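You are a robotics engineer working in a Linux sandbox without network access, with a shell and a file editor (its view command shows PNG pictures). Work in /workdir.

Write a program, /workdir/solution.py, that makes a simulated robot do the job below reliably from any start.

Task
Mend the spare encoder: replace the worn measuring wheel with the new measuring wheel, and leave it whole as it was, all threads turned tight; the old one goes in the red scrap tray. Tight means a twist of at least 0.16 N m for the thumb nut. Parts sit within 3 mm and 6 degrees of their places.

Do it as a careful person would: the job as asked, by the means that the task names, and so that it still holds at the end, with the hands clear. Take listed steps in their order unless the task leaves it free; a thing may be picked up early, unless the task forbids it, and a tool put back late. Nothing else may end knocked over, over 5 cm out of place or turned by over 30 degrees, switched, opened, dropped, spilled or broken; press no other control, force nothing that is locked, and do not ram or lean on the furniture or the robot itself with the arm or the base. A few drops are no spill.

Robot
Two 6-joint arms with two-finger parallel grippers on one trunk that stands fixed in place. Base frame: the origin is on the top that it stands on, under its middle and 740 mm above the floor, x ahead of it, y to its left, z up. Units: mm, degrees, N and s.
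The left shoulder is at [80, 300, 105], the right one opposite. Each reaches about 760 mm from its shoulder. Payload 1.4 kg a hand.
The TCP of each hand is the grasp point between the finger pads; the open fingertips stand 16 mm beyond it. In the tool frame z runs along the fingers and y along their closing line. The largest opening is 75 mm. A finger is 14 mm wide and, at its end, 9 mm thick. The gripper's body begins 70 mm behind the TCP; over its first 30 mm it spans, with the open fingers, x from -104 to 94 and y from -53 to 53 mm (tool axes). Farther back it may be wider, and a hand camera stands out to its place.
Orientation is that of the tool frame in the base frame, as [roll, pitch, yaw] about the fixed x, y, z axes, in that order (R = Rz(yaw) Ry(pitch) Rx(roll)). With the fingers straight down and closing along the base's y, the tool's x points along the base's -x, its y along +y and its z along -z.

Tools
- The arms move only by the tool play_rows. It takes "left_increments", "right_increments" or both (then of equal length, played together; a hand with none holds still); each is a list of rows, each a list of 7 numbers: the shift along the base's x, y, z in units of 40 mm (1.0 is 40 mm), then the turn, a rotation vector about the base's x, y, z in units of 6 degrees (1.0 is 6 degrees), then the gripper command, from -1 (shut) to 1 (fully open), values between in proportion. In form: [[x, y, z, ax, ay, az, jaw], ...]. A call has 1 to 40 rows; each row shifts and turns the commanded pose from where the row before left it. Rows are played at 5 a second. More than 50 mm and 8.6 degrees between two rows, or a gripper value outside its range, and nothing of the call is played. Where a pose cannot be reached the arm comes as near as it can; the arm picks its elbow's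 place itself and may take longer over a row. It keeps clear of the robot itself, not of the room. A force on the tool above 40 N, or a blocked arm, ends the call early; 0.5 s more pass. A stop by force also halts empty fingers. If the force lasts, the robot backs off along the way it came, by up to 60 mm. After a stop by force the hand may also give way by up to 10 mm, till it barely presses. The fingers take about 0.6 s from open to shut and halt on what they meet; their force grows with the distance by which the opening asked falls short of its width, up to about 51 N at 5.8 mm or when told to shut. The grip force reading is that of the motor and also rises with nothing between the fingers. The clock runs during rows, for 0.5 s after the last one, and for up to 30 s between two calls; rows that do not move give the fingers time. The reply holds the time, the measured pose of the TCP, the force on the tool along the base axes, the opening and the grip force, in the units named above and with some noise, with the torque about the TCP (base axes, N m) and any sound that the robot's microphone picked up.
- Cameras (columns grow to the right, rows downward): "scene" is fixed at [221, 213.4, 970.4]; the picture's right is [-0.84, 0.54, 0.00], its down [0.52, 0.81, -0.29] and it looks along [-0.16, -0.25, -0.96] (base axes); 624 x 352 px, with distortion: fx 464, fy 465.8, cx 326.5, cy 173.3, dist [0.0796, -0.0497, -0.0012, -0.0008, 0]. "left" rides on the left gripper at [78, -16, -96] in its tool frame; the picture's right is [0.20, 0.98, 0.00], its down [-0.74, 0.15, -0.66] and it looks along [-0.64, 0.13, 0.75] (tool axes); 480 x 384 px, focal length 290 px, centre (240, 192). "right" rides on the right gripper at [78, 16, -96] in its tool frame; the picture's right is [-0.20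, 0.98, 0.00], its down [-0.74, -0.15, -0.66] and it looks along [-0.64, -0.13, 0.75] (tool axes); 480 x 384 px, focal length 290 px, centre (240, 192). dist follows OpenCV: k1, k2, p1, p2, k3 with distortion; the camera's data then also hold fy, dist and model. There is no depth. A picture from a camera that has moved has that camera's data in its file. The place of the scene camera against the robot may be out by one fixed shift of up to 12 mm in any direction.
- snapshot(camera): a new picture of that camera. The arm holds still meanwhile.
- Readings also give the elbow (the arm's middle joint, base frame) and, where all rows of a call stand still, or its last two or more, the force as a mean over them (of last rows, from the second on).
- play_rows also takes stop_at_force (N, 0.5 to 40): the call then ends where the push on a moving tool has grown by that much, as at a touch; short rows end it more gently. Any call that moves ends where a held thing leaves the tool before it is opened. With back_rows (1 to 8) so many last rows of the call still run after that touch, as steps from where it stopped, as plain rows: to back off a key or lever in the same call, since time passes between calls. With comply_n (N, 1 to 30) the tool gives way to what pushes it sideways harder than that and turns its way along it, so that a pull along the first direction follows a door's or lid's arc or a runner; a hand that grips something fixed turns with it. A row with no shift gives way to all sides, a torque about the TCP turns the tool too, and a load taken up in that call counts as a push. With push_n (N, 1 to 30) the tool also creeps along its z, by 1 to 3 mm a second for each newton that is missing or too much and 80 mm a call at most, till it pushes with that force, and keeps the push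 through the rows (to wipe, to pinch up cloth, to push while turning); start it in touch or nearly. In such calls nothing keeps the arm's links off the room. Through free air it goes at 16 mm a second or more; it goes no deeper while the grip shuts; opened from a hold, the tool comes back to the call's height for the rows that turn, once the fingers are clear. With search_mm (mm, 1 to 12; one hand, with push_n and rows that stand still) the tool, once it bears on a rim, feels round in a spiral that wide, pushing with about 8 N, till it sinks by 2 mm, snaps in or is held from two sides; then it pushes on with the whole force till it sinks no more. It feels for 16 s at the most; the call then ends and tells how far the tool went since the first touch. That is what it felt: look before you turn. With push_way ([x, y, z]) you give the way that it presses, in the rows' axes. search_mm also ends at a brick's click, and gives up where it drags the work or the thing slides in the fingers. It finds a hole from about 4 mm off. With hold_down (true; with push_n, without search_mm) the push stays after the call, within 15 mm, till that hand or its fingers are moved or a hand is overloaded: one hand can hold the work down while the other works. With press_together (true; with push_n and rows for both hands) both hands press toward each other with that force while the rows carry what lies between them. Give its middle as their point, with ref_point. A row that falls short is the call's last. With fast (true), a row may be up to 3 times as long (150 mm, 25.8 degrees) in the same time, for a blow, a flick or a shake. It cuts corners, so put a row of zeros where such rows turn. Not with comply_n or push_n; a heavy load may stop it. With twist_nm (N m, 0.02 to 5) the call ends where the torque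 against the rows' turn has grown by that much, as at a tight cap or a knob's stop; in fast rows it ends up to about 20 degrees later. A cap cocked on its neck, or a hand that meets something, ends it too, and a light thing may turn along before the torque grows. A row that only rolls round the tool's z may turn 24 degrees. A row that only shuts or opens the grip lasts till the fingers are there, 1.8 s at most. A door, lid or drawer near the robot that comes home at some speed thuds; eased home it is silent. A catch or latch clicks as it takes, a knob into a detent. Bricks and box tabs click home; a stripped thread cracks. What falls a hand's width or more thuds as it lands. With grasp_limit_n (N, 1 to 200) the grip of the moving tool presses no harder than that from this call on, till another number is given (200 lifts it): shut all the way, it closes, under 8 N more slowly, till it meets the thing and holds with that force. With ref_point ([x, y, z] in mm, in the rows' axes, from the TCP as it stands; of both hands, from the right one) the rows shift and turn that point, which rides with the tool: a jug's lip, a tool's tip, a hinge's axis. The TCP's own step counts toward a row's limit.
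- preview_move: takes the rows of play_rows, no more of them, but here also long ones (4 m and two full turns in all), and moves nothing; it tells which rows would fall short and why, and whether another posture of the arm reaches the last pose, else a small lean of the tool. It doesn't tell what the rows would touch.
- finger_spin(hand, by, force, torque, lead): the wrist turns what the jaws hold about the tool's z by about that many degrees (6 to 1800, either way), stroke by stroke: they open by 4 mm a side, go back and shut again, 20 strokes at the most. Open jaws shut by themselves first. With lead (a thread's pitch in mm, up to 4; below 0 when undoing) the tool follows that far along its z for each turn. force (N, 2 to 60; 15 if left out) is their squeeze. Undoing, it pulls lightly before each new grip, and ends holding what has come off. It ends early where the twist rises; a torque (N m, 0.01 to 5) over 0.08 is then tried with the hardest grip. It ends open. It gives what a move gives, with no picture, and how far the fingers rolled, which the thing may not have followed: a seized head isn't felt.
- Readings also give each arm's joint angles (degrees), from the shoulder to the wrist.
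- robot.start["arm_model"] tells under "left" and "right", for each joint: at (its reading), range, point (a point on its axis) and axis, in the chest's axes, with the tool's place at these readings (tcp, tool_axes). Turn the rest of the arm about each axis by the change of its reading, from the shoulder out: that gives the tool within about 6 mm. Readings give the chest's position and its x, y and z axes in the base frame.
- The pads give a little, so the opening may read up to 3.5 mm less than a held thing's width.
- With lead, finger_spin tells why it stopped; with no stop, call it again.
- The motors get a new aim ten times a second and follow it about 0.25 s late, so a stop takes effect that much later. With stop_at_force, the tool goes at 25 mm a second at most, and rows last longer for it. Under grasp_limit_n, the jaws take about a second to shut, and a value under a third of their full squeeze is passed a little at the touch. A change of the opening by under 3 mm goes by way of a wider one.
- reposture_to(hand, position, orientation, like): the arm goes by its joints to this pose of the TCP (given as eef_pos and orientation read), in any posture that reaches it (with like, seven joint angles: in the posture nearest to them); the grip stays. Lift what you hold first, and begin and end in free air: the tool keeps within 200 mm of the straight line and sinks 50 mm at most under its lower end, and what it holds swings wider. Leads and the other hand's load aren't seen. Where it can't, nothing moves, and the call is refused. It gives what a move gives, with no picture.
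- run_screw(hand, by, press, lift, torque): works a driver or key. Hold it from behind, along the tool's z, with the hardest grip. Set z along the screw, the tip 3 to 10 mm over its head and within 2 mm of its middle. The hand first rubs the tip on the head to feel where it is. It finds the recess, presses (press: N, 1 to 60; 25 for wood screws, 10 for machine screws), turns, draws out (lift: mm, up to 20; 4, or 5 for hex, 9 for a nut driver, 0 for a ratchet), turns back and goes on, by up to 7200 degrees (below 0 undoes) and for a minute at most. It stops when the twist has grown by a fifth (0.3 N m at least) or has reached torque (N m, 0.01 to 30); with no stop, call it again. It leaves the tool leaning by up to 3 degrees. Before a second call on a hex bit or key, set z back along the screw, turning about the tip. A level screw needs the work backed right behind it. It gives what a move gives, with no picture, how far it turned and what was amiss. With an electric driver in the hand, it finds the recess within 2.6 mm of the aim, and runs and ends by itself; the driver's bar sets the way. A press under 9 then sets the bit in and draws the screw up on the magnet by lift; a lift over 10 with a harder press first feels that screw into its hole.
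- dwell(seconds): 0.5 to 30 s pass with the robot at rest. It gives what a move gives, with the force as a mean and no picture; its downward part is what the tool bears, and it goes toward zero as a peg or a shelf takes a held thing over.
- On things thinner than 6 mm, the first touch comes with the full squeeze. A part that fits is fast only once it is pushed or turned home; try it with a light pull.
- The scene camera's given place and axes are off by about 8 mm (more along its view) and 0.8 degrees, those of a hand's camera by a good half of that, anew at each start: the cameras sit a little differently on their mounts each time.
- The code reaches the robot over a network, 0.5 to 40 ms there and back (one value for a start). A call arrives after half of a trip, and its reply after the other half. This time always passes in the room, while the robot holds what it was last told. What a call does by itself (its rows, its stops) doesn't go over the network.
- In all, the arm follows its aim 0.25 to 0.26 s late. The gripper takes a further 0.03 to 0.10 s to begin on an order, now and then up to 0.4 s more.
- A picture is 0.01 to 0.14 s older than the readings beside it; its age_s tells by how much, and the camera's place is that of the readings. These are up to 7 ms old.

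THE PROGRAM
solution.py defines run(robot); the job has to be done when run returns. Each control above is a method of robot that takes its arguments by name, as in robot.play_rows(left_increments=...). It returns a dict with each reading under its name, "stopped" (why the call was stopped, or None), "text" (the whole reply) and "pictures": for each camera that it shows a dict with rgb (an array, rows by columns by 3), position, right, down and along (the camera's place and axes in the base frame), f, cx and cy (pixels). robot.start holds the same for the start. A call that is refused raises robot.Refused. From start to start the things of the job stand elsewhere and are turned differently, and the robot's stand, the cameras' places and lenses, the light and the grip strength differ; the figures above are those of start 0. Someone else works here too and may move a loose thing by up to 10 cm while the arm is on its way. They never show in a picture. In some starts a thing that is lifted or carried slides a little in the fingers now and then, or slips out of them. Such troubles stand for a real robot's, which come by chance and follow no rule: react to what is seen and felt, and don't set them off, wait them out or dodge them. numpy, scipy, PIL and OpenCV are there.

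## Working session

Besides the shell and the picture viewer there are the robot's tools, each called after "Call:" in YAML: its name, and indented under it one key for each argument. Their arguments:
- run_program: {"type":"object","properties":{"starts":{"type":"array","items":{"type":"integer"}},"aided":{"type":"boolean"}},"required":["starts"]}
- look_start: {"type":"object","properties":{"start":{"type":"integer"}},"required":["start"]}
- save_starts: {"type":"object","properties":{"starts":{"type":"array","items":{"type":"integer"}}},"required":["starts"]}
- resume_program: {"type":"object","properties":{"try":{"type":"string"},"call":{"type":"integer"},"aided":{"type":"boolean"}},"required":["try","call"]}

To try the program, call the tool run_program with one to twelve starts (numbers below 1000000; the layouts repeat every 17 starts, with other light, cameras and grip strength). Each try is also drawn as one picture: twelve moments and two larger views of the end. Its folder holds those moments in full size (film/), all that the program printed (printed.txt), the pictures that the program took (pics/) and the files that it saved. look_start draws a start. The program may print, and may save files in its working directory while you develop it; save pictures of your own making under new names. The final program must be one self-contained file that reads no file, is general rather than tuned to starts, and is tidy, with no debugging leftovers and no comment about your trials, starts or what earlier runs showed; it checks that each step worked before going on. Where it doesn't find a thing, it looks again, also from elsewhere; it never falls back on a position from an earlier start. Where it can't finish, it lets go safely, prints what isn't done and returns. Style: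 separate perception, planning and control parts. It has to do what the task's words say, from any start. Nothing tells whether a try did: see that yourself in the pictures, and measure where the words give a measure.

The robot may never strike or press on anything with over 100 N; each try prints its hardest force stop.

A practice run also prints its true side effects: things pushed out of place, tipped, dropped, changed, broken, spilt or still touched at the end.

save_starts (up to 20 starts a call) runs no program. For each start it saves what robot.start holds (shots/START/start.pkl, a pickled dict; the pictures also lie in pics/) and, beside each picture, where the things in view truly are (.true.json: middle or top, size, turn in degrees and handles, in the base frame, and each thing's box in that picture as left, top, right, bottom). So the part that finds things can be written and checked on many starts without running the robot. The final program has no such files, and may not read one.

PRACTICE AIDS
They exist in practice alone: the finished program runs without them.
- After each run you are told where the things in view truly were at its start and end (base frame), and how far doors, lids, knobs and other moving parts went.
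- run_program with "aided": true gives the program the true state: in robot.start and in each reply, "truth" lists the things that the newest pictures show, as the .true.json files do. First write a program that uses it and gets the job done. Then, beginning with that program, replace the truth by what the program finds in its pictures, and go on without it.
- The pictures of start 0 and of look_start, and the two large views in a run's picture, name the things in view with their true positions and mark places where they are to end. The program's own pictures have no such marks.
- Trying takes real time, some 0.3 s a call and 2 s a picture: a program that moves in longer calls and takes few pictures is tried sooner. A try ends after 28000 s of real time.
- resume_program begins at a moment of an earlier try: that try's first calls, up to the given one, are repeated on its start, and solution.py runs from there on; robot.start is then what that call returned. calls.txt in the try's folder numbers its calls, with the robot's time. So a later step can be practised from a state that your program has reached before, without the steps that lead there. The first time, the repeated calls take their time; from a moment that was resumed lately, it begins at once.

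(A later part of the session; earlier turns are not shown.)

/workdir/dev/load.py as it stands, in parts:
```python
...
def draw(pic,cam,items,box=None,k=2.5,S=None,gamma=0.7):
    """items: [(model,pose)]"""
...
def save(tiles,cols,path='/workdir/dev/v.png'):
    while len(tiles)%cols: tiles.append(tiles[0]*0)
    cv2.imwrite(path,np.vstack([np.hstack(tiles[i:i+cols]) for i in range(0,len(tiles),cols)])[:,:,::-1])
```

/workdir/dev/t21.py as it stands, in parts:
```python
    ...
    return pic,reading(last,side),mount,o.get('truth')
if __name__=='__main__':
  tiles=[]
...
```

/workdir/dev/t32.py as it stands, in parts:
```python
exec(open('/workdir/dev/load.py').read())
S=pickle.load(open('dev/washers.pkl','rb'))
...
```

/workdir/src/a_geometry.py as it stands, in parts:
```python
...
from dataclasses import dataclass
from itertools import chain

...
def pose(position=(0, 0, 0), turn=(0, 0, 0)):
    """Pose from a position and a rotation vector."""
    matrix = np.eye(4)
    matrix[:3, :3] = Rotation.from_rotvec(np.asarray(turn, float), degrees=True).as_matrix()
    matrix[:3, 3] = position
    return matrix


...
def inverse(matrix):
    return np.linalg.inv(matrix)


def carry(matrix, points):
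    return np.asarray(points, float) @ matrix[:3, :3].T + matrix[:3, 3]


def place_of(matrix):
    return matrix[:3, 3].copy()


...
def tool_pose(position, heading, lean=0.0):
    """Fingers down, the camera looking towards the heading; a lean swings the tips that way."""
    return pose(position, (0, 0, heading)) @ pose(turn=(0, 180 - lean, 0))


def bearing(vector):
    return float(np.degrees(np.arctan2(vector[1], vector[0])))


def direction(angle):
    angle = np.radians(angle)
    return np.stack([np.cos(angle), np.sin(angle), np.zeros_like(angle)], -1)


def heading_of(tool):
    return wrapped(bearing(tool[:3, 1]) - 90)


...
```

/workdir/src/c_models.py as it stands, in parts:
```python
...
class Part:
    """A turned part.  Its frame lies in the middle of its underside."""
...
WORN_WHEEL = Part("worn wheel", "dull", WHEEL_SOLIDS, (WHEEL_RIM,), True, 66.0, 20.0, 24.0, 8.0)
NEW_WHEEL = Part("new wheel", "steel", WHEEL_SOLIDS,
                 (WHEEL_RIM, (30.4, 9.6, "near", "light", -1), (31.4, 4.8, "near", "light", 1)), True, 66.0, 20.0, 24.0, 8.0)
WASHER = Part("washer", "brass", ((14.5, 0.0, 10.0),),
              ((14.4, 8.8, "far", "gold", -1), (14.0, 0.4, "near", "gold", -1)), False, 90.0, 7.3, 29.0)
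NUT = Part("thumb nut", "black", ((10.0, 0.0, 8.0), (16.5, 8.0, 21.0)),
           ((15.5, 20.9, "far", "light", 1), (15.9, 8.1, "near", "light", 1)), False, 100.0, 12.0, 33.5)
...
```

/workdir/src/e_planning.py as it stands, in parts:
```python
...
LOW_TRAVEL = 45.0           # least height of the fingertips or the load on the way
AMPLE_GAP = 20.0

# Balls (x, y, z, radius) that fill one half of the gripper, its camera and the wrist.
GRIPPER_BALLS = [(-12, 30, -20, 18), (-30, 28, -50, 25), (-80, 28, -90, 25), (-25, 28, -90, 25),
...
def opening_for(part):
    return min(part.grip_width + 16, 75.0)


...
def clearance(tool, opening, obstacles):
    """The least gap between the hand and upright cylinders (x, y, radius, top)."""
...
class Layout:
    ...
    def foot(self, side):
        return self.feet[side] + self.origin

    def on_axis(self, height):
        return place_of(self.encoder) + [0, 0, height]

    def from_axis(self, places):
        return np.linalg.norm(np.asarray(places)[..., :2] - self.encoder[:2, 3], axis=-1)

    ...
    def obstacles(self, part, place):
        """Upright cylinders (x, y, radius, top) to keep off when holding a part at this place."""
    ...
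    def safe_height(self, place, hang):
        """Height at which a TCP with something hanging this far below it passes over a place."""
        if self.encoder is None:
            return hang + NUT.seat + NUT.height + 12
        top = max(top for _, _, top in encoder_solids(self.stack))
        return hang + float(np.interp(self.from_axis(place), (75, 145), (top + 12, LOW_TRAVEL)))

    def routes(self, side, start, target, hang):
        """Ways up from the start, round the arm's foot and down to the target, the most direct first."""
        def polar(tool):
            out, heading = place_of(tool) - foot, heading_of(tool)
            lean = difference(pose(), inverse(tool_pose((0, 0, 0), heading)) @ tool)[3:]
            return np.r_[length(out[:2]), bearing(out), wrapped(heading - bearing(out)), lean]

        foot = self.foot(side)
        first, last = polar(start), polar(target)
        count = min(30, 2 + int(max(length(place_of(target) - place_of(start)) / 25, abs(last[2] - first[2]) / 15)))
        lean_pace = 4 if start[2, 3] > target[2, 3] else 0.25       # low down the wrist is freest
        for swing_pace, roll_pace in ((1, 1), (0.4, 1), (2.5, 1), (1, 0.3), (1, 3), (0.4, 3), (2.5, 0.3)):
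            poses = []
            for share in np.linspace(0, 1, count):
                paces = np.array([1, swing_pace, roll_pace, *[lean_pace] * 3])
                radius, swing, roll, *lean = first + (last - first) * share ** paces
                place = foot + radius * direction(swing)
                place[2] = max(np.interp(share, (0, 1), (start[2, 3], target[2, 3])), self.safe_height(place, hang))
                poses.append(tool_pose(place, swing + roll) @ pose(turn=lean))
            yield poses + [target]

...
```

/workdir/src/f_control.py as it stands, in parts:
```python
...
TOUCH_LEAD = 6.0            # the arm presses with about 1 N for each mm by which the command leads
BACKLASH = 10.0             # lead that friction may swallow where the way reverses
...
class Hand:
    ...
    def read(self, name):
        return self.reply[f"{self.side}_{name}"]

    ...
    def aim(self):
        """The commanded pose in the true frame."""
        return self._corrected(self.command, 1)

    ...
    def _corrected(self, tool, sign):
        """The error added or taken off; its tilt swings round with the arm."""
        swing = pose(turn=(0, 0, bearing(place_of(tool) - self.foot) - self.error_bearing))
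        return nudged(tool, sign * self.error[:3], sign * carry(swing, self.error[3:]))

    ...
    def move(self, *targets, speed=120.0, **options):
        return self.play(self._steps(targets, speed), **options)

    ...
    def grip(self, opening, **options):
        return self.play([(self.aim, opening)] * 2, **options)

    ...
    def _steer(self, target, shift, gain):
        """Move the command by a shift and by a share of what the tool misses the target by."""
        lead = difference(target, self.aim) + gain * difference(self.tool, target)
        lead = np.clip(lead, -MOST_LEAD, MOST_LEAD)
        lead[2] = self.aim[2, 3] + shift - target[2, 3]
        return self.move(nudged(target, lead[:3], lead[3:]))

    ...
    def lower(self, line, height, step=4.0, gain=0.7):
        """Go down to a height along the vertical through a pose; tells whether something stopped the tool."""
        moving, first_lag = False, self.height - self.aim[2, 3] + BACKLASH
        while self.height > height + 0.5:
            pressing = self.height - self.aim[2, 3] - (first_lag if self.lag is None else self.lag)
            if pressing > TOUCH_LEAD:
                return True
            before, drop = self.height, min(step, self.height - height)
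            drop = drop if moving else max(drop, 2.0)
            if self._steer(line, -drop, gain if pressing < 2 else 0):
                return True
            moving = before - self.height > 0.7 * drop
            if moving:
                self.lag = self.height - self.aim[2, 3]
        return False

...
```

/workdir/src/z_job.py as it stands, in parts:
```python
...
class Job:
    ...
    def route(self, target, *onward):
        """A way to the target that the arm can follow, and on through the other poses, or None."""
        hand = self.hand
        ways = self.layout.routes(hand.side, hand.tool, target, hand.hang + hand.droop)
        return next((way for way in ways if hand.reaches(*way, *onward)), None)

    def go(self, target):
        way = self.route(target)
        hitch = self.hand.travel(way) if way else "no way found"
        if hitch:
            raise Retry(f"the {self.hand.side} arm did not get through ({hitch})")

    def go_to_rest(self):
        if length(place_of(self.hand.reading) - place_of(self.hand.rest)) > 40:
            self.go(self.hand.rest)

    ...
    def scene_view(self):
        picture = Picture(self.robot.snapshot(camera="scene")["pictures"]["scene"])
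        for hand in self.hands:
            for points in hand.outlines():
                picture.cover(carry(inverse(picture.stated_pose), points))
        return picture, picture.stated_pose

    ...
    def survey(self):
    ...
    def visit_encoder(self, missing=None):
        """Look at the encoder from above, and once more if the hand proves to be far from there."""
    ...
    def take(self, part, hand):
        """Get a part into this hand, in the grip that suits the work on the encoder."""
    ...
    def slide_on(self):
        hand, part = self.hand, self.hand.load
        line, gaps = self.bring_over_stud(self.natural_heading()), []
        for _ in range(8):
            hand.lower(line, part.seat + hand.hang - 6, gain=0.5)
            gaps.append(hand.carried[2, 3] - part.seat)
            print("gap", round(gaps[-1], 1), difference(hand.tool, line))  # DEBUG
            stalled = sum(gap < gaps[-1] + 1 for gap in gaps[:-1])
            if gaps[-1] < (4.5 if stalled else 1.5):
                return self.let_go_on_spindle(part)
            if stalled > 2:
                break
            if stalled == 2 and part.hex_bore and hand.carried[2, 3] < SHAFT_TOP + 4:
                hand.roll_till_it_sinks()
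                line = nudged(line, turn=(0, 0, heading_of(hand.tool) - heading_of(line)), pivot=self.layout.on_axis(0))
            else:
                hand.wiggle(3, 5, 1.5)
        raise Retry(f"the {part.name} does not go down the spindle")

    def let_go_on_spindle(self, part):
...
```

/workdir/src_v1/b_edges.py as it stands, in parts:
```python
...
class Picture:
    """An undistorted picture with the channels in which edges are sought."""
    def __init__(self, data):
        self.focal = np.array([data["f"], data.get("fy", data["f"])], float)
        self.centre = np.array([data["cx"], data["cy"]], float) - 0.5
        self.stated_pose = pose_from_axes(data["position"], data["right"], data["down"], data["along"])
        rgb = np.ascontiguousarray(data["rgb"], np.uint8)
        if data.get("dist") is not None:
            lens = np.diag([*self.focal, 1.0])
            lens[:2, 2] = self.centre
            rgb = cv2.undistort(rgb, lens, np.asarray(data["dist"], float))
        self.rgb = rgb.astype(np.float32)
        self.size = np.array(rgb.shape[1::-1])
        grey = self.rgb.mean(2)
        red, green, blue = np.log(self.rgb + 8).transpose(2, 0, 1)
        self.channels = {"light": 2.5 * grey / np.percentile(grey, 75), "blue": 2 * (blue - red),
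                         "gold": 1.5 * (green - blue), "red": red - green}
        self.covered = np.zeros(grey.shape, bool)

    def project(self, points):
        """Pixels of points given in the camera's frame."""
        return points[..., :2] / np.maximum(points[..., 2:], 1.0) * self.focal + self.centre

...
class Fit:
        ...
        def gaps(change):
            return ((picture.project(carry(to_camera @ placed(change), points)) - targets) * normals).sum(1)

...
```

View /workdir/dev/v.png

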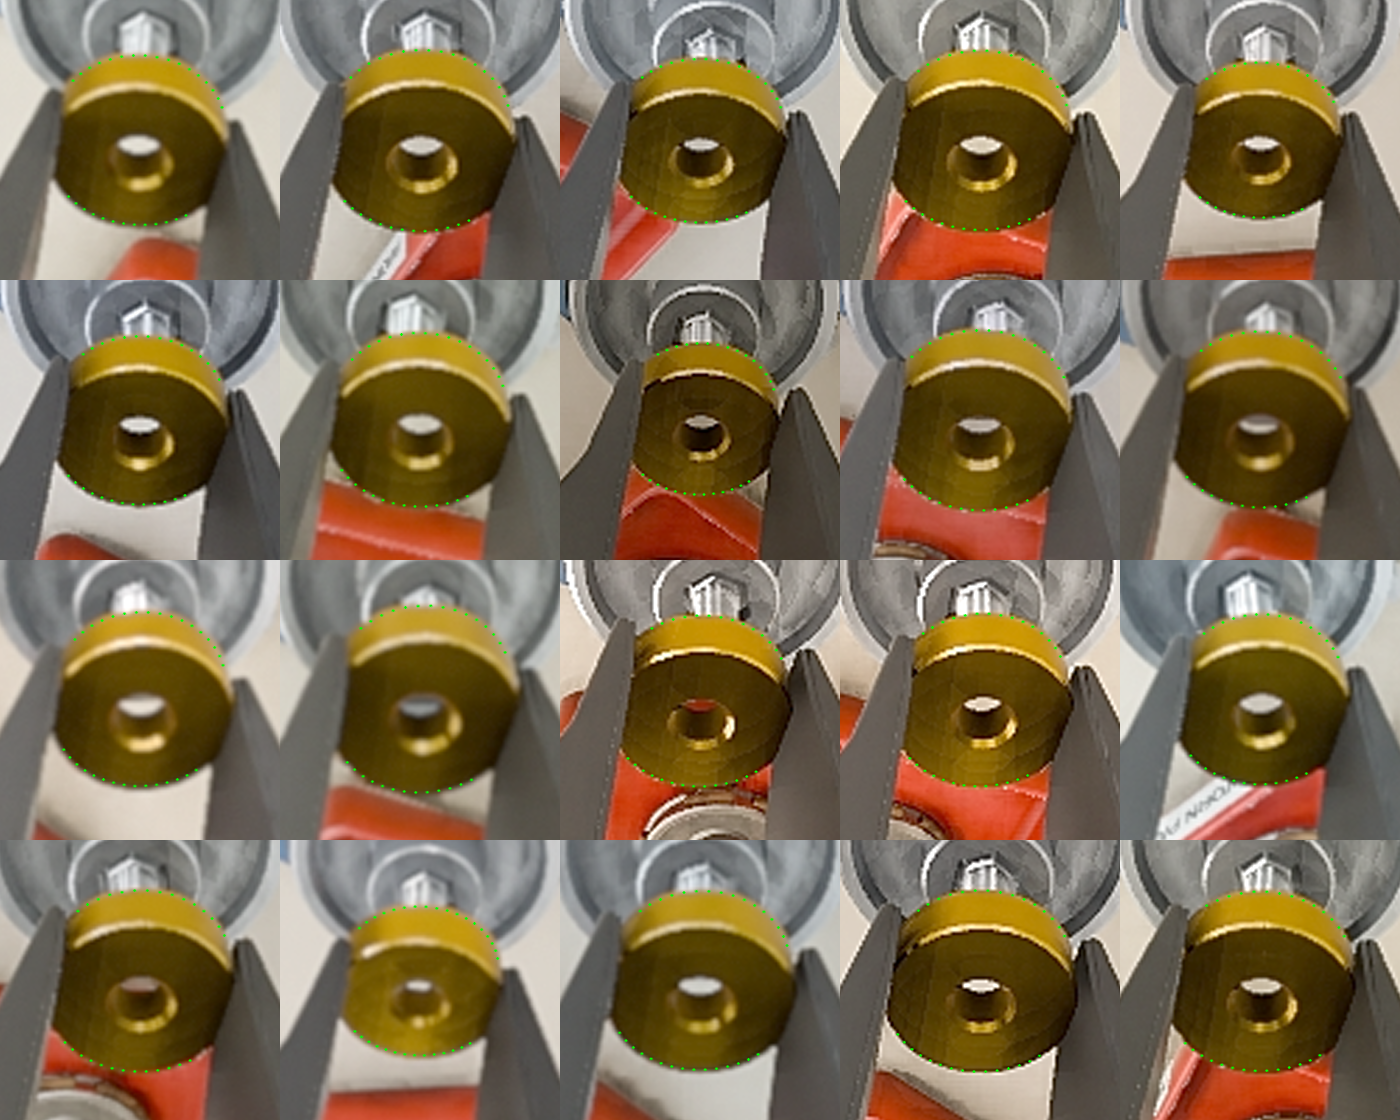

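```bash
cd /workdir && python3 - <<'EOF'
def sub(p,a,b,n=1):
    s=open(p).read(); assert s.count(a)>=1,(p,a); open(p,'w').write(s.replace(a,b))
sub('src/b_edges.py','''        red, green, blue = np.log(self.rgb + 8).transpose(2, 0, 1)
        self.channels = {"light": 2.5 * grey / np.percentile(grey, 75), "blue": 2 * (blue - red),
                         "gold": 1.5 * (green - blue), "red": red - green}
''','''        red, green, blue = self.rgb.transpose(2, 0, 1)
        self.channels = {"light": 2.5 * grey / np.percentile(grey, 75), "blue": 2 * np.log((blue + 8) / (red + 8)),
                         "gold": 2 * (green - blue) / (grey + 10)}
''')
sub('src/c_models.py','''WASHER = Part("washer", "brass", ((14.5, 0.0, 10.0),),
              ((14.4, 8.8, "far", "gold", -1), (14.0, 0.4, "near", "gold", -1)), False, 90.0, 7.3, 29.0)''',
'''WASHER = Part("washer", "brass", ((15.0, 0.0, 10.0),),
              ((14.55, 9.2, "far", "gold", -1), (14.55, 0.7, "near", "gold", -1)), False, 90.0, 7.3, 29.0)''')
sub('src/f_control.py','''        swing = pose(turn=(0, 0, bearing(place_of(tool) - self.foot) - self.error_bearing))
''','''        read_place = place_of(tool) - (self.error[:3] if sign < 0 else 0)
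        swing = pose(turn=(0, 0, bearing(read_place - self.foot) - self.error_bearing))
''')
sub('src/f_control.py','''        moving, first_lag = False, self.height - self.aim[2, 3] + BACKLASH
        while self.height > height + 0.5:
            pressing = self.height - self.aim[2, 3] - (first_lag if self.lag is None else self.lag)
            if pressing > TOUCH_LEAD:
                return True
            before, drop = self.height, min(step, self.height - height)
            drop = drop if moving else max(drop, 2.0)
            if self._steer(line, -drop, gain if pressing < 2 else 0):
                return True
''','''        moving = False
        if self.lag is None:
            self.lag = self.height - self.aim[2, 3] + BACKLASH
        while self.height > height + 0.5:
            if self.surplus > TOUCH_LEAD:
                return True
            before, drop = self.height, min(step, self.height - height)
            drop = drop if moving else max(drop, 2.0)
            if self._steer(line, -drop, gain if self.surplus < 2 else 0):
                return True
''')
sub('src/e_planning.py','''        lean_pace = 4 if start[2, 3] > target[2, 3] else 0.25       # low down the wrist is freest
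        for swing_pace, roll_pace in ((1, 1), (0.4, 1), (2.5, 1), (1, 0.3), (1, 3), (0.4, 3), (2.5, 0.3)):
''','''        lean_paces = (4 if start[2, 3] > target[2, 3] else 0.25, 0)     # low down the wrist is freest
        for lean_pace, (swing_pace, roll_pace) in product(lean_paces, PACES):
''')
sub('src/e_planning.py','''AMPLE_GAP = 20.0
''','''AMPLE_GAP = 20.0
PACES = ((1, 1), (0.4, 1), (2.5, 1), (1, 0.3), (1, 3), (0.4, 3), (2.5, 0.3))    # of swing and roll: early under 1
''')
sub('src/a_geometry.py','from itertools import chain','from itertools import chain, product')
sub('src/z_job.py','''            if gaps[-1] < (4.5 if stalled else 1.5):
                return self.let_go_on_spindle(part)
            if stalled > 2:
                break
''','''            if stalled > 2 or self.layout.from_axis(place_of(hand.carried)) > 7:
                break
            if gaps[-1] < (4.5 if stalled else 1.5):
                return self.let_go_on_spindle(part)
''')
EOF
cat > dev/drops.py <<'EOF'

def _job(robot):
    import random
    job = Job(robot); job.survey(); lay = job.layout; data = []
    random.seed(int(1000 * lay.encoder[0, 3]))
    def truth(o, part):
        key = {'thumb nut': 'thumb', 'washer': 'clamp', 'worn wheel': 'worn', 'new wheel': 'new'}[part.name]
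        t = [x for x in o['truth'] if x['name'].startswith(key)]
        return t[0] if t else None
    try:
        for k, part in enumerate((NEW_WHEEL, NUT, WASHER, WORN_WHEEL)):
            try:
                job.take(part, job.fitter); hand = job.hand
                mode = random.choice((0, 1, 1, 2))
                where = lay.on_axis(0) + ([150, 120, 0], [110, 60, 0], [120, 0, 0], [170, -10, 0])[k]
                h = bearing(where - lay.foot(hand.side))
                if mode == 0:
                    where = lay.on_axis(0) + random.uniform(45, 80) * direction(random.uniform(-70, 70))
                    job.go(tool_pose(where + [0, 0, 150], bearing(where - lay.foot(hand.side)), 12))
                else:
                    job.go(tool_pose(where + [0, 0, 130], h, 12))
                    hand.move(tool_pose(where + [0, 0, 150], h, random.uniform(60, 95) if mode == 1 else random.uniform(25, 60)))
                hand.load = None; hand.grip(opening_for(part)); robot.dwell(seconds=3)
                hand.move(tool_pose(place_of(hand.tool) * [1, 1, 0] + [0, 0, 160], heading_of(hand.tool), 12))
                job.visit_encoder()
                job.go_to_rest()
                o = robot.snapshot(camera='scene'); t = truth(o, part)
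                print('Dropped', part.name, mode, t and (t['centre'], t['tilt']))
                sp, sc = job.scene_view()
                data.append(dict(kind='scene', part=part.name, data=o['pictures']['scene'], covered=sp.covered, truth=t, all=o['truth'], encoder=lay.encoder, origin=lay.origin))
                if not t or t['centre'][2] < -20: continue
                c = np.array(t['centre']) + lay.on_axis(0) - [130, 30, 0]
                for turn in (0, 45, -45):
                    h = bearing(c - lay.foot(hand.side)) + turn
                    view = tool_pose(c + [0, 0, 62], h, 8)
                    view[2, 3] = max(view[2, 3], lay.safe_height(c, 16) - 25)
                    if clearance(view, 75, lay.obstacles(part, c)) > 8 and job.route(view):
                        job.go(view); o = robot.snapshot(camera=hand.side)
                        data.append(dict(kind='hand', part=part.name, data=o['pictures'][hand.side], camera=hand.camera, mount=hand.mount, opening=hand.opening,
                                         truth=truth(o, part) or t, encoder=lay.encoder, stack=[(p.name, z) for p, z in lay.stack]))
                lay.places[part] = c * [1, 1, 0]
            except Retry as r:
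                print('Setback', r); job.hand.load = None
    finally:
        _pickle.dump(data, open('drops.pkl', 'wb'))
EOF
cat src/[a-z]_*.py dev/tail.py dev/drops.py > solution.py && python3 -m py_compile solution.py
```

```text
(no output)
```

Call:
run_program:
  starts: [200,201,202,203,204,205,206,207,208,209,210,211]
  aided: true

```text
start 200: the program ran to its end; ended at 320 s after 205 calls; force stops 0; side effects: wheel worn was dropped, not set down; picture: runs/021_start200/film.png
truly, at the start (base frame, mm): new measuring wheel middle [14.0, 150.0, 12.0], turned -34.0 degrees; thumb nut middle [130.0, 30.0, 111.0], turned -90.0 degrees; worn measuring wheel middle [130.0, 30.0, 78.0], turned -90.0 degrees; red scrap tray top [229.0, -109.0, 4.0], turned -109.0 degrees; scrap tray middle [229.0, -109.0, 14.0], turned -109.0 degrees
truly, at the end (base frame, mm): new measuring wheel middle [14.0, 150.0, 12.0], turned -34.0 degrees; clamp washer middle [493.0, 370.0, 14.0], turned 97.0 degrees; thumb nut middle [292.0, 19.0, 11.0], turned -24.0 degrees; worn measuring wheel middle [328.0, 10.0, 23.0], turned -64.0 degrees; red scrap tray top [229.0, -109.0, 4.0], turned -109.0 degrees; scrap tray middle [229.0, -109.0, 14.0], turned -109.0 degrees
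Setback the new wheel is not where it was
Dropped thumb nut 2 ([301.0, 15.0, 11.0], 180)
Dropped washer 1 ([493.0, 370.0, 14.0], 85)
Setback the left arm did not get through (stopped in row 5 (left hand): the arm was blocked (forearm on something outside); the commanded pose is now the measured one)
Dropped worn wheel 2 ([328.0, 10.0, 23.0], 22)

start 201: the program ran to its end; ended at 362 s after 209 calls; force stops 0; side effects: none; picture: runs/021_start201/film.png
truly, at the start (base frame, mm): new measuring wheel middle [12.0, 148.0, 12.0], turned -97.0 degrees; thumb nut middle [130.0, 30.0, 111.0], turned -90.0 degrees; worn measuring wheel middle [130.0, 30.0, 78.0], turned -90.0 degrees; red scrap tray top [172.0, -127.0, 4.0], turned -69.0 degrees; scrap tray middle [172.0, -127.0, 14.0], turned -69.0 degrees
truly, at the end (base frame, mm): new measuring wheel middle [12.0, 148.0, 12.0], turned -97.0 degrees; clamp washer middle [333.0, -33.0, 5.0], turned 76.0 degrees; thumb nut middle [265.0, 72.0, 13.0], turned 24.0 degrees; worn measuring wheel middle [359.0, -51.0, 18.0], turned -80.0 degrees; red scrap tray top [172.0, -127.0, 4.0], turned -69.0 degrees; scrap tray middle [172.0, -127.0, 14.0], turned -69.0 degrees
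Setback the new wheel is not where it was
Dropped thumb nut 1 ([265.0, 72.0, 13.0], 39)
Dropped washer 2 ([333.0, -33.0, 5.0], 180)
Dropped worn wheel 1 ([359.0, -51.0, 18.0], 12)
Setback the left arm did not get through (stopped in row 9 (left hand): the arm was blocked; the commanded pose is now the measured one)

start 202: the program ran to its end; ended at 396 s after 224 calls; force stops 0; side effects: wheel worn was dropped, not set down; picture: runs/021_start202/film.png
truly, at the start (base frame, mm): new measuring wheel middle [101.0, 147.0, 12.0], turned -67.0 degrees; thumb nut middle [130.0, 30.0, 111.0], turned -90.0 degrees; worn measuring wheel middle [130.0, 30.0, 78.0], turned -90.0 degrees; red scrap tray top [219.0, -177.0, 4.0], turned -58.0 degrees; scrap tray middle [219.0, -177.0, 14.0], turned -58.0 degrees
truly, at the end (base frame, mm): new measuring wheel middle [274.0, 145.0, 12.0], turned -64.0 degrees; clamp washer middle [191.0, 35.0, 10.0], turned -44.0 degrees; thumb nut middle [366.0, -44.0, 11.0], turned 91.0 degrees; worn measuring wheel middle [339.0, -13.0, 20.0], turned -75.0 degrees; red scrap tray top [219.0, -177.0, 4.0], turned -58.0 degrees; scrap tray middle [219.0, -177.0, 14.0], turned -58.0 degrees
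Dropped new wheel 2 ([274.0, 145.0, 12.0], 0)
Dropped thumb nut 2 ([363.0, -41.0, 11.0], 180)
Setback the left arm did not get through (stopped in row 8 (left hand): the arm was blocked; the commanded pose is now the measured one)
Dropped washer 1 ([191.0, 35.0, 10.0], 158)
Dropped worn wheel 1 ([339.0, -13.0, 20.0], 15)
Setback the left arm did not get through (stopped in row 9 (left hand): the arm was blocked; the commanded pose is now the measured one)

start 203: the program ran to its end; ended at 411 s after 377 calls; force stops 0; side effects: wheel worn was dropped, not set down; picture: runs/021_start203/film.png
truly, at the start (base frame, mm): new measuring wheel middle [45.0, 153.0, 12.0], turned -36.0 degrees; thumb nut middle [130.0, 30.0, 111.0], turned -90.0 degrees; worn measuring wheel middle [130.0, 30.0, 78.0], turned -90.0 degrees; red scrap tray top [167.0, -160.0, 4.0], turned -97.0 degrees; scrap tray middle [167.0, -160.0, 14.0], turned -97.0 degrees
truly, at the end (base frame, mm): new measuring wheel middle [337.0, 125.0, 12.0], turned -5.0 degrees; clamp washer middle [302.0, -80.0, 5.0], turned -31.0 degrees; thumb nut middle [267.0, 47.0, 17.0], turned 75.0 degrees; worn measuring wheel middle [290.0, 140.0, 12.0], turned -40.0 degrees; red scrap tray top [167.0, -160.0, 4.0], turned -97.0 degrees; scrap tray middle [167.0, -160.0, 14.0], turned -97.0 degrees
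Dropped new wheel 1 ([337.0, 125.0, 12.0], 0)
Dropped thumb nut 2 ([271.0, 76.0, 17.0], 90)
Dropped washer 2 ([302.0, -80.0, 5.0], 0)
Dropped worn wheel 0 ([290.0, 140.0, 12.0], 180)

start 204: the program ran to its end; ended at 394 s after 207 calls; force stops 0; side effects: wheel worn was dropped, not set down; picture: runs/021_start204/film.png
truly, at the start (base frame, mm): new measuring wheel middle [151.0, 184.0, 12.0], turned -57.0 degrees; thumb nut middle [130.0, 30.0, 111.0], turned -90.0 degrees; worn measuring wheel middle [130.0, 30.0, 78.0], turned -90.0 degrees; red scrap tray top [245.0, -165.0, 4.0], turned -91.0 degrees; scrap tray middle [245.0, -165.0, 14.0], turned -91.0 degrees
truly, at the end (base frame, mm): new measuring wheel middle [151.0, 184.0, 12.0], turned -57.0 degrees; clamp washer middle [207.0, 79.0, 5.0], turned 153.0 degrees; thumb nut middle [233.0, 54.0, 11.0], turned 136.0 degrees; worn measuring wheel middle [333.0, -15.0, 12.0], turned -79.0 degrees; red scrap tray top [245.0, -165.0, 4.0], turned -91.0 degrees; scrap tray middle [245.0, -165.0, 14.0], turned -91.0 degrees
Setback the new wheel is not where it was
Dropped thumb nut 0 ([213.0, 57.0, 11.0], 180)
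Dropped washer 1 ([207.0, 79.0, 5.0], 0)
Dropped worn wheel 1 ([333.0, -15.0, 12.0], 0)
Setback the left arm did not get through (stopped in row 8 (left hand): the arm was blocked; the commanded pose is now the measured one)

start 205: the program ran to its end; ended at 330 s after 199 calls; force stops 0; side effects: wheel worn was dropped, not set down; picture: runs/021_start205/film.png
truly, at the start (base frame, mm): new measuring wheel middle [198.0, 184.0, 12.0], turned -65.0 degrees; clamp washer middle [130.0, 30.0, 95.0], turned -90.0 degrees; thumb nut middle [130.0, 30.0, 111.0], turned -90.0 degrees; worn measuring wheel middle [130.0, 30.0, 78.0], turned -90.0 degrees; red scrap tray top [190.0, -190.0, 4.0], turned -103.0 degrees; scrap tray middle [190.0, -190.0, 14.0], turned -103.0 degrees
truly, at the end (base frame, mm): new measuring wheel middle [185.0, 162.0, 12.0], turned -53.0 degrees; thumb nut middle [430.0, 85.0, 17.0], turned 11.0 degrees; worn measuring wheel middle [318.0, -51.0, 12.0], turned 153.0 degrees; red scrap tray top [190.0, -190.0, 4.0], turned -103.0 degrees; scrap tray middle [190.0, -190.0, 14.0], turned -103.0 degrees
Setback the new wheel slipped out of the fingers
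Dropped thumb nut 2 ([344.0, 31.0, 17.0], 90)
Setback the left arm did not get through (stopped in row 9 (left hand): the arm was blocked; the commanded pose is now the measured one)
Dropped washer 1 ([471.0, 239.0, 5.0], 180)
Setback the left arm did not get through (stopped in row 5 (left hand): the arm was blocked (forearm on something outside); the commanded pose is now the measured one)
Dropped worn wheel 1 ([318.0, -51.0, 12.0], 180)
Setback the left arm did not get through (stopped in row 8 (left hand): the arm was blocked; the commanded pose is now the measured one)

start 206: the program ran to its end; ended at 373 s after 281 calls; force stops 0; side effects: wheel worn was dropped, not set down; picture: runs/021_start206/film.png
truly, at the start (base frame, mm): new measuring wheel middle [172.0, 182.0, 12.0], turned -63.0 degrees; thumb nut middle [130.0, 30.0, 111.0], turned -90.0 degrees; worn measuring wheel middle [130.0, 30.0, 78.0], turned -90.0 degrees; red scrap tray top [228.0, -104.0, 4.0], turned -117.0 degrees; scrap tray middle [228.0, -104.0, 14.0], turned -117.0 degrees
truly, at the end (base frame, mm): new measuring wheel middle [322.0, 121.0, 12.0], turned -5.0 degrees; clamp washer middle [344.0, -99.0, 5.0], turned 123.0 degrees; thumb nut middle [317.0, 73.0, 11.0], turned -88.0 degrees; worn measuring wheel middle [374.0, 87.0, 12.0], turned -155.0 degrees; red scrap tray top [228.0, -104.0, 4.0], turned -117.0 degrees; scrap tray middle [228.0, -104.0, 14.0], turned -117.0 degrees
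Dropped new wheel 1 ([322.0, 121.0, 12.0], 0)
Dropped thumb nut 2 ([307.0, 66.0, 11.0], 180)
Dropped washer 2 ([344.0, -99.0, 5.0], 180)
Dropped worn wheel 0 ([374.0, 87.0, 12.0], 180)

start 207: the program ran to its end; ended at 402 s after 233 calls; force stops 0; side effects: wheel worn was dropped, not set down; picture: runs/021_start207/film.png
truly, at the start (base frame, mm): new measuring wheel middle [-1.0, 140.0, 12.0], turned -55.0 degrees; clamp washer middle [130.0, 30.0, 95.0], turned -90.0 degrees; thumb nut middle [130.0, 30.0, 111.0], turned -90.0 degrees; worn measuring wheel middle [130.0, 30.0, 78.0], turned -90.0 degrees; red scrap tray top [108.0, -138.0, 4.0], turned -98.0 degrees; scrap tray middle [108.0, -138.0, 14.0], turned -98.0 degrees
truly, at the end (base frame, mm): new measuring wheel middle [465.0, 58.0, 12.0], turned -63.0 degrees; clamp washer middle [403.0, -132.0, 5.0], turned -98.0 degrees; worn measuring wheel middle [316.0, -2.0, 33.0], turned -77.0 degrees; red scrap tray top [108.0, -138.0, 4.0], turned -98.0 degrees; scrap tray middle [108.0, -138.0, 14.0], turned -98.0 degrees
Dropped new wheel 1 ([465.0, 58.0, 12.0], 0)
Setback the left arm did not get through (stopped in row 7 (left hand): the arm was blocked (forearm on something outside); the commanded pose is now the measured one)
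Dropped thumb nut 2 ([317.0, -1.0, 11.0], 180)
Dropped washer 2 None
Dropped worn wheel 1 ([316.0, -2.0, 33.0], 0)

start 208: the program ran to its end; ended at 378 s after 213 calls; force stops 0; side effects: none; picture: runs/021_start208/film.png
truly, at the start (base frame, mm): new measuring wheel middle [203.0, 171.0, 12.0], turned -40.0 degrees; clamp washer middle [130.0, 30.0, 95.0], turned -90.0 degrees; thumb nut middle [130.0, 30.0, 111.0], turned -90.0 degrees; worn measuring wheel middle [130.0, 30.0, 78.0], turned -90.0 degrees; red scrap tray top [207.0, -195.0, 4.0], turned -101.0 degrees; scrap tray middle [207.0, -195.0, 14.0], turned -101.0 degrees
truly, at the end (base frame, mm): new measuring wheel middle [345.0, 104.0, 12.0], turned -8.0 degrees; clamp washer middle [357.0, 212.0, 14.0], turned 62.0 degrees; worn measuring wheel middle [130.0, 30.0, 78.0], turned -90.0 degrees; red scrap tray top [207.0, -195.0, 4.0], turned -101.0 degrees; scrap tray middle [207.0, -195.0, 14.0], turned -101.0 degrees
Dropped new wheel 1 ([345.0, 104.0, 12.0], 0)
Dropped thumb nut 1 ([129.0, 198.0, 11.0], 180)
Dropped washer 1 ([357.0, 212.0, 14.0], 90)
Setback the worn wheel slipped out of the fingers

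start 209: the program ran to its end; ended at 368 s after 209 calls; force stops 0; side effects: wheel worn was dropped, not set down; picture: runs/021_start209/film.png
truly, at the start (base frame, mm): new measuring wheel middle [142.0, 167.0, 12.0], turned -43.0 degrees; clamp washer middle [130.0, 30.0, 95.0], turned -90.0 degrees; thumb nut middle [130.0, 30.0, 111.0], turned -90.0 degrees; worn measuring wheel middle [130.0, 30.0, 78.0], turned -90.0 degrees; red scrap tray top [239.0, -124.0, 4.0], turned -70.0 degrees; scrap tray middle [239.0, -124.0, 14.0], turned -70.0 degrees
truly, at the end (base frame, mm): new measuring wheel middle [142.0, 167.0, 12.0], turned -42.0 degrees; clamp washer middle [374.0, 84.0, 14.0], turned 28.0 degrees; thumb nut middle [242.0, 81.0, 11.0], turned 38.0 degrees; worn measuring wheel middle [109.0, 205.0, 20.0], turned -175.0 degrees; red scrap tray top [239.0, -124.0, 4.0], turned -70.0 degrees; scrap tray middle [239.0, -124.0, 14.0], turned -70.0 degrees
Setback the new wheel is not where it was
Dropped thumb nut 2 ([242.0, 81.0, 11.0], 0)
Dropped washer 1 ([374.0, 84.0, 14.0], 90)
Setback the left arm did not get through (stopped in row 8 (left hand): the arm was blocked; the commanded pose is now the measured one)
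Dropped worn wheel 0 ([109.0, 205.0, 20.0], 14)

start 210: the program ran to its end; ended at 408 s after 383 calls; force stops 0; side effects: wheel worn was dropped, not set down; picture: runs/021_start210/film.png
truly, at the start (base frame, mm): new measuring wheel middle [122.0, 191.0, 12.0], turned -83.0 degrees; thumb nut middle [130.0, 30.0, 111.0], turned -90.0 degrees; worn measuring wheel middle [130.0, 30.0, 78.0], turned -90.0 degrees; red scrap tray top [222.0, -146.0, 4.0], turned -88.0 degrees; scrap tray middle [222.0, -146.0, 14.0], turned -88.0 degrees
truly, at the end (base frame, mm): thumb nut middle [286.0, -65.0, 17.0], turned -94.0 degrees; worn measuring wheel middle [347.0, 25.0, 12.0], turned 170.0 degrees; red scrap tray top [222.0, -146.0, 4.0], turned -88.0 degrees; scrap tray middle [222.0, -146.0, 14.0], turned -88.0 degrees
Dropped new wheel 2 ([296.0, 162.0, 12.0], 0)
Dropped thumb nut 0 ([286.0, -65.0, 17.0], 90)
Dropped washer 0 ([271.0, 240.0, 5.0], 0)
Dropped worn wheel 0 ([347.0, 25.0, 12.0], 0)

start 211: the program ran to its end; ended at 367 s after 753 calls; force stops 0; side effects: wheel worn was dropped, not set down; picture: runs/021_start211/film.png
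truly, at the start (base frame, mm): new measuring wheel middle [32.0, 167.0, 12.0], turned -81.0 degrees; clamp washer middle [130.0, 30.0, 95.0], turned -90.0 degrees; thumb nut middle [130.0, 30.0, 111.0], turned -90.0 degrees; worn measuring wheel middle [130.0, 30.0, 78.0], turned -90.0 degrees; red scrap tray top [203.0, -133.0, 4.0], turned -91.0 degrees; scrap tray middle [203.0, -133.0, 14.0], turned -91.0 degrees
truly, at the end (base frame, mm): new measuring wheel middle [32.0, 167.0, 12.0], turned -81.0 degrees; clamp washer middle [138.0, -55.0, 5.0], turned -100.0 degrees; thumb nut middle [197.0, -1.0, 11.0], turned 54.0 degrees; worn measuring wheel middle [368.0, -77.0, 12.0], turned 151.0 degrees; red scrap tray top [204.0, -156.0, 4.0], turned -84.0 degrees; scrap tray middle [204.0, -156.0, 14.0], turned -84.0 degrees
Setback what looks like the new wheel lies out of reach
Dropped thumb nut 0 ([197.0, -1.0, 11.0], 0)
Dropped washer 0 ([138.0, -55.0, 5.0], 180)
Dropped worn wheel 2 ([368.0, -77.0, 12.0], 180)
Setback the left arm did not get through (stopped in row 9 (left hand): the arm was blocked; the commanded pose is now the measured one)
```

```bash
cd /workdir && grep -h "blocked" runs/021_*/trace.txt | grep -v "^##" | cut -c1-230; python3 -c "
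import cv2,numpy as np,glob
ims=[cv2.imread(glob.glob(f'shots/{i}/pics/*scene.png')[0]) for i in (0,3,7,9,12,14)]
cv2.imwrite('dev/v.png',np.vstack([np.hstack(ims[i:i+2]) for i in (0,2,4)]))"
```

```text
167 travel<go t281.8 l d[181.8  77.5 -67.5   2.   -9.7  11.1] p[345.5, 304.8, 119.0] o[-176.8, -6.9, -176.7] F[0.3, 0.1, 0.2] Mz-0.02 w44.6 g0.2 the left forearm leant on something, up to 19 N | stops so far: 1 | stopped in row 5 
209 travel<go t362.5 l d[  49.6 -326.6  -41.4   -4.7   -6.3  -51.8] p[357.6, 139.2, 95.9] o[-179.4, 2.5, 162.1] F[2.1, -2.4, 0.8] Mz0.01 w39.5 g0.0 the left forearm leant on something, up to 12 N | stops so far: 1 | stopped in row
166 travel<go t326.2 l d[  43.1 -333.1  -59.5   -5.    -9.   -47.7] p[337.0, 226.4, 113.8] o[-173.8, -6.7, 168.3] F[0.1, 0.2, 1.1] Mz-0.02 w49.5 g0.0 the left forearm leant on something, up to 30 N | stops so far: 1 | stopped in r
224 travel<go t395.9 l d[  19.1 -305.1  -50.5   -3.8   -7.7  -47.7] p[362.2, 190.5, 118.1] o[-177.9, 0.6, 162.9] F[1.7, -0.7, 1.3] Mz0.02 w39.9 g0.1 the left forearm leant on something, up to 13 N | stops so far: 2 | stopped in ro
207 travel<go t394.4 l d[  41.4 -334.4  -53.1   -6.    -6.   -49.2] p[339.5, 227.1, 112.9] o[-179.5, -7.1, 163.2] F[3.4, -1.0, 1.6] Mz0.0 w39.7 g0.0 the left forearm leant on something, up to 19 N | stops so far: 1 | stopped in ro
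142 travel<go t263.2 l d[  29.4 -268.9  -60.3   -4.2   -8.2  -42. ] p[356.7, 205.8, 108.9] o[-179.5, -3.3, 158.9] F[3.4, -0.1, 0.2] Mz-0.01 w49.7 g0.0 the left forearm leant on something, up to 26 N | stops so far: 1 | stopped in 
170 travel<go t295.4 l d[156.4 -60.9 -72.3  -0.2  -9.2  -7.5] p[354.7, 302.6, 128.1] o[179.1, -2.3, 179.8] F[-1.3, -0.1, 0.5] Mz-0.01 w44.5 g0.1 the left forearm leant on something, up to 19 N | stops so far: 2 | stopped in row 5 
199 travel<go t330.1 l d[   3.4 -350.9  -65.3   -5.1   -7.1  -52.4] p[351.2, 226.3, 131.7] o[179.5, -4.6, 165.1] F[1.0, -0.2, 1.6] Mz0.01 w39.6 g0.1 the left forearm leant on something, up to 21 N | stops so far: 3 | stopped in ro
37 travel<go t48.9 l d[ 172.6 -222.   -52.3   -3.1   -8.2  -31.3] p[352.7, 226.6, 113.1] o[-178.6, -0.5, 171.4] F[-1.7, 0.4, -0.8] Mz0.0 w39.5 g0.0 the left forearm leant on something, up to 12 N | stops so far: 1 | stopped in row
184 travel<go t340.2 l d[  50.9 -185.8  -45.4   -4.    -8.9  -36.2] p[351.1, 161.6, 88.0] o[-174.7, 0.8, 161.9] F[1.6, -0.1, -0.9] Mz-0.07 w44.6 g0.0 the left forearm leant on something, up to 11 N | stops so far: 1 | stopped in r
753 travel<go t367.3 l d[  64.9 -361.6  -46.3   -4.9   -5.9  -52.8] p[347.8, 184.7, 111.4] o[178.0, -1.0, 163.4] F[2.9, -0.7, 1.1] Mz0.01 w39.9 g0.1 the left forearm leant on something, up to 22 N | stops so far: 1 | stopped in ro
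```

View /workdir/dev/v.png

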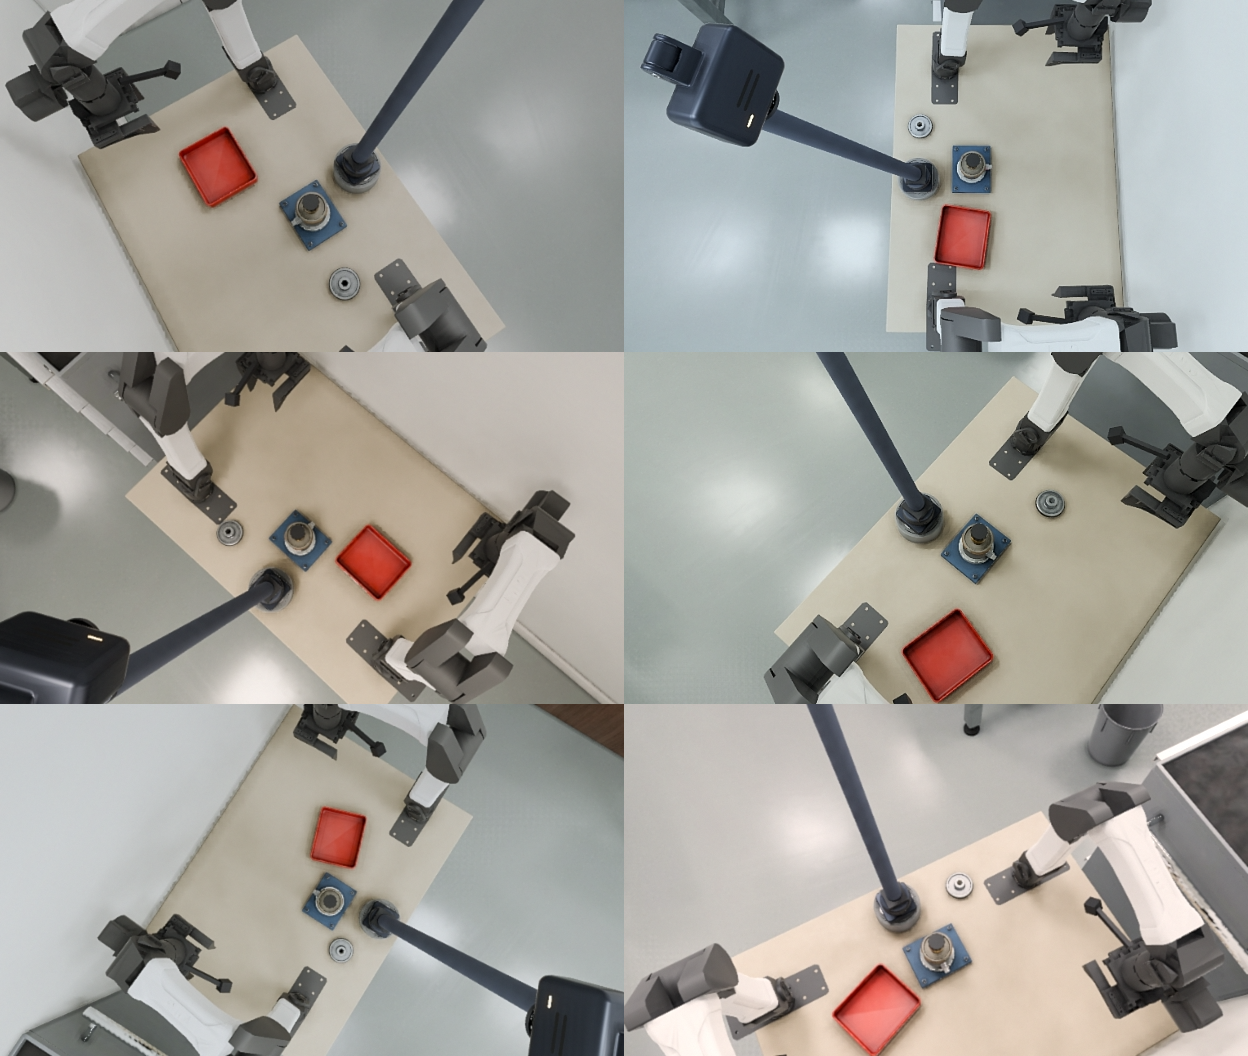

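```bash
cd /workdir && cat > dev/t33.py <<'EOF'
exec(open('/workdir/dev/load.py').read())
PARTS={p.name:p for p in (NUT,WASHER,WORN_WHEEL,NEW_WHEEL)}
def samples(kind='hand',pat='runs/021_*'):
    out=[]
    for f in sorted(glob.glob(pat+'/drops.pkl')):
        for d in pickle.load(open(f,'rb')):
            if d['kind']==kind and d['truth']:
                d['run']=f.split('/')[1][-3:]; d['c']=np.array(d['truth']['centre'])+place_of(d['encoder'])-[130,30,0]; out.append(d)
    return out
if __name__=='__main__':
  S=samples(); print(len(S)); tiles=[]; seen=set()
  for d in S:
    if d['truth']['tilt']==0 or (d['part']=='washer' and d['truth']['tilt']==180): continue
    key=(d['run'],d['part']); 
    if sum(k==key for k,_ in seen)>=2: continue
    seen.add((key,len(seen)))
    pic=Picture(d['data']); px=pic.project(carry(inverse(d['camera']),d['c']))
    t=draw(pic,d['camera'],[],box=(px[0],px[1],75 if 'wheel' in d['part'] else 55),S=220,gamma=0.8); cv2.putText(t,f"{d['run']} {d['truth']['tilt']}",(2,12),0,0.45,(0,255,0)); tiles.append((d['part'],t))
  save([t for _,t in sorted(tiles,key=lambda x:x[0])],7)
EOF
python3 dev/t33.py
```

```text
74
```

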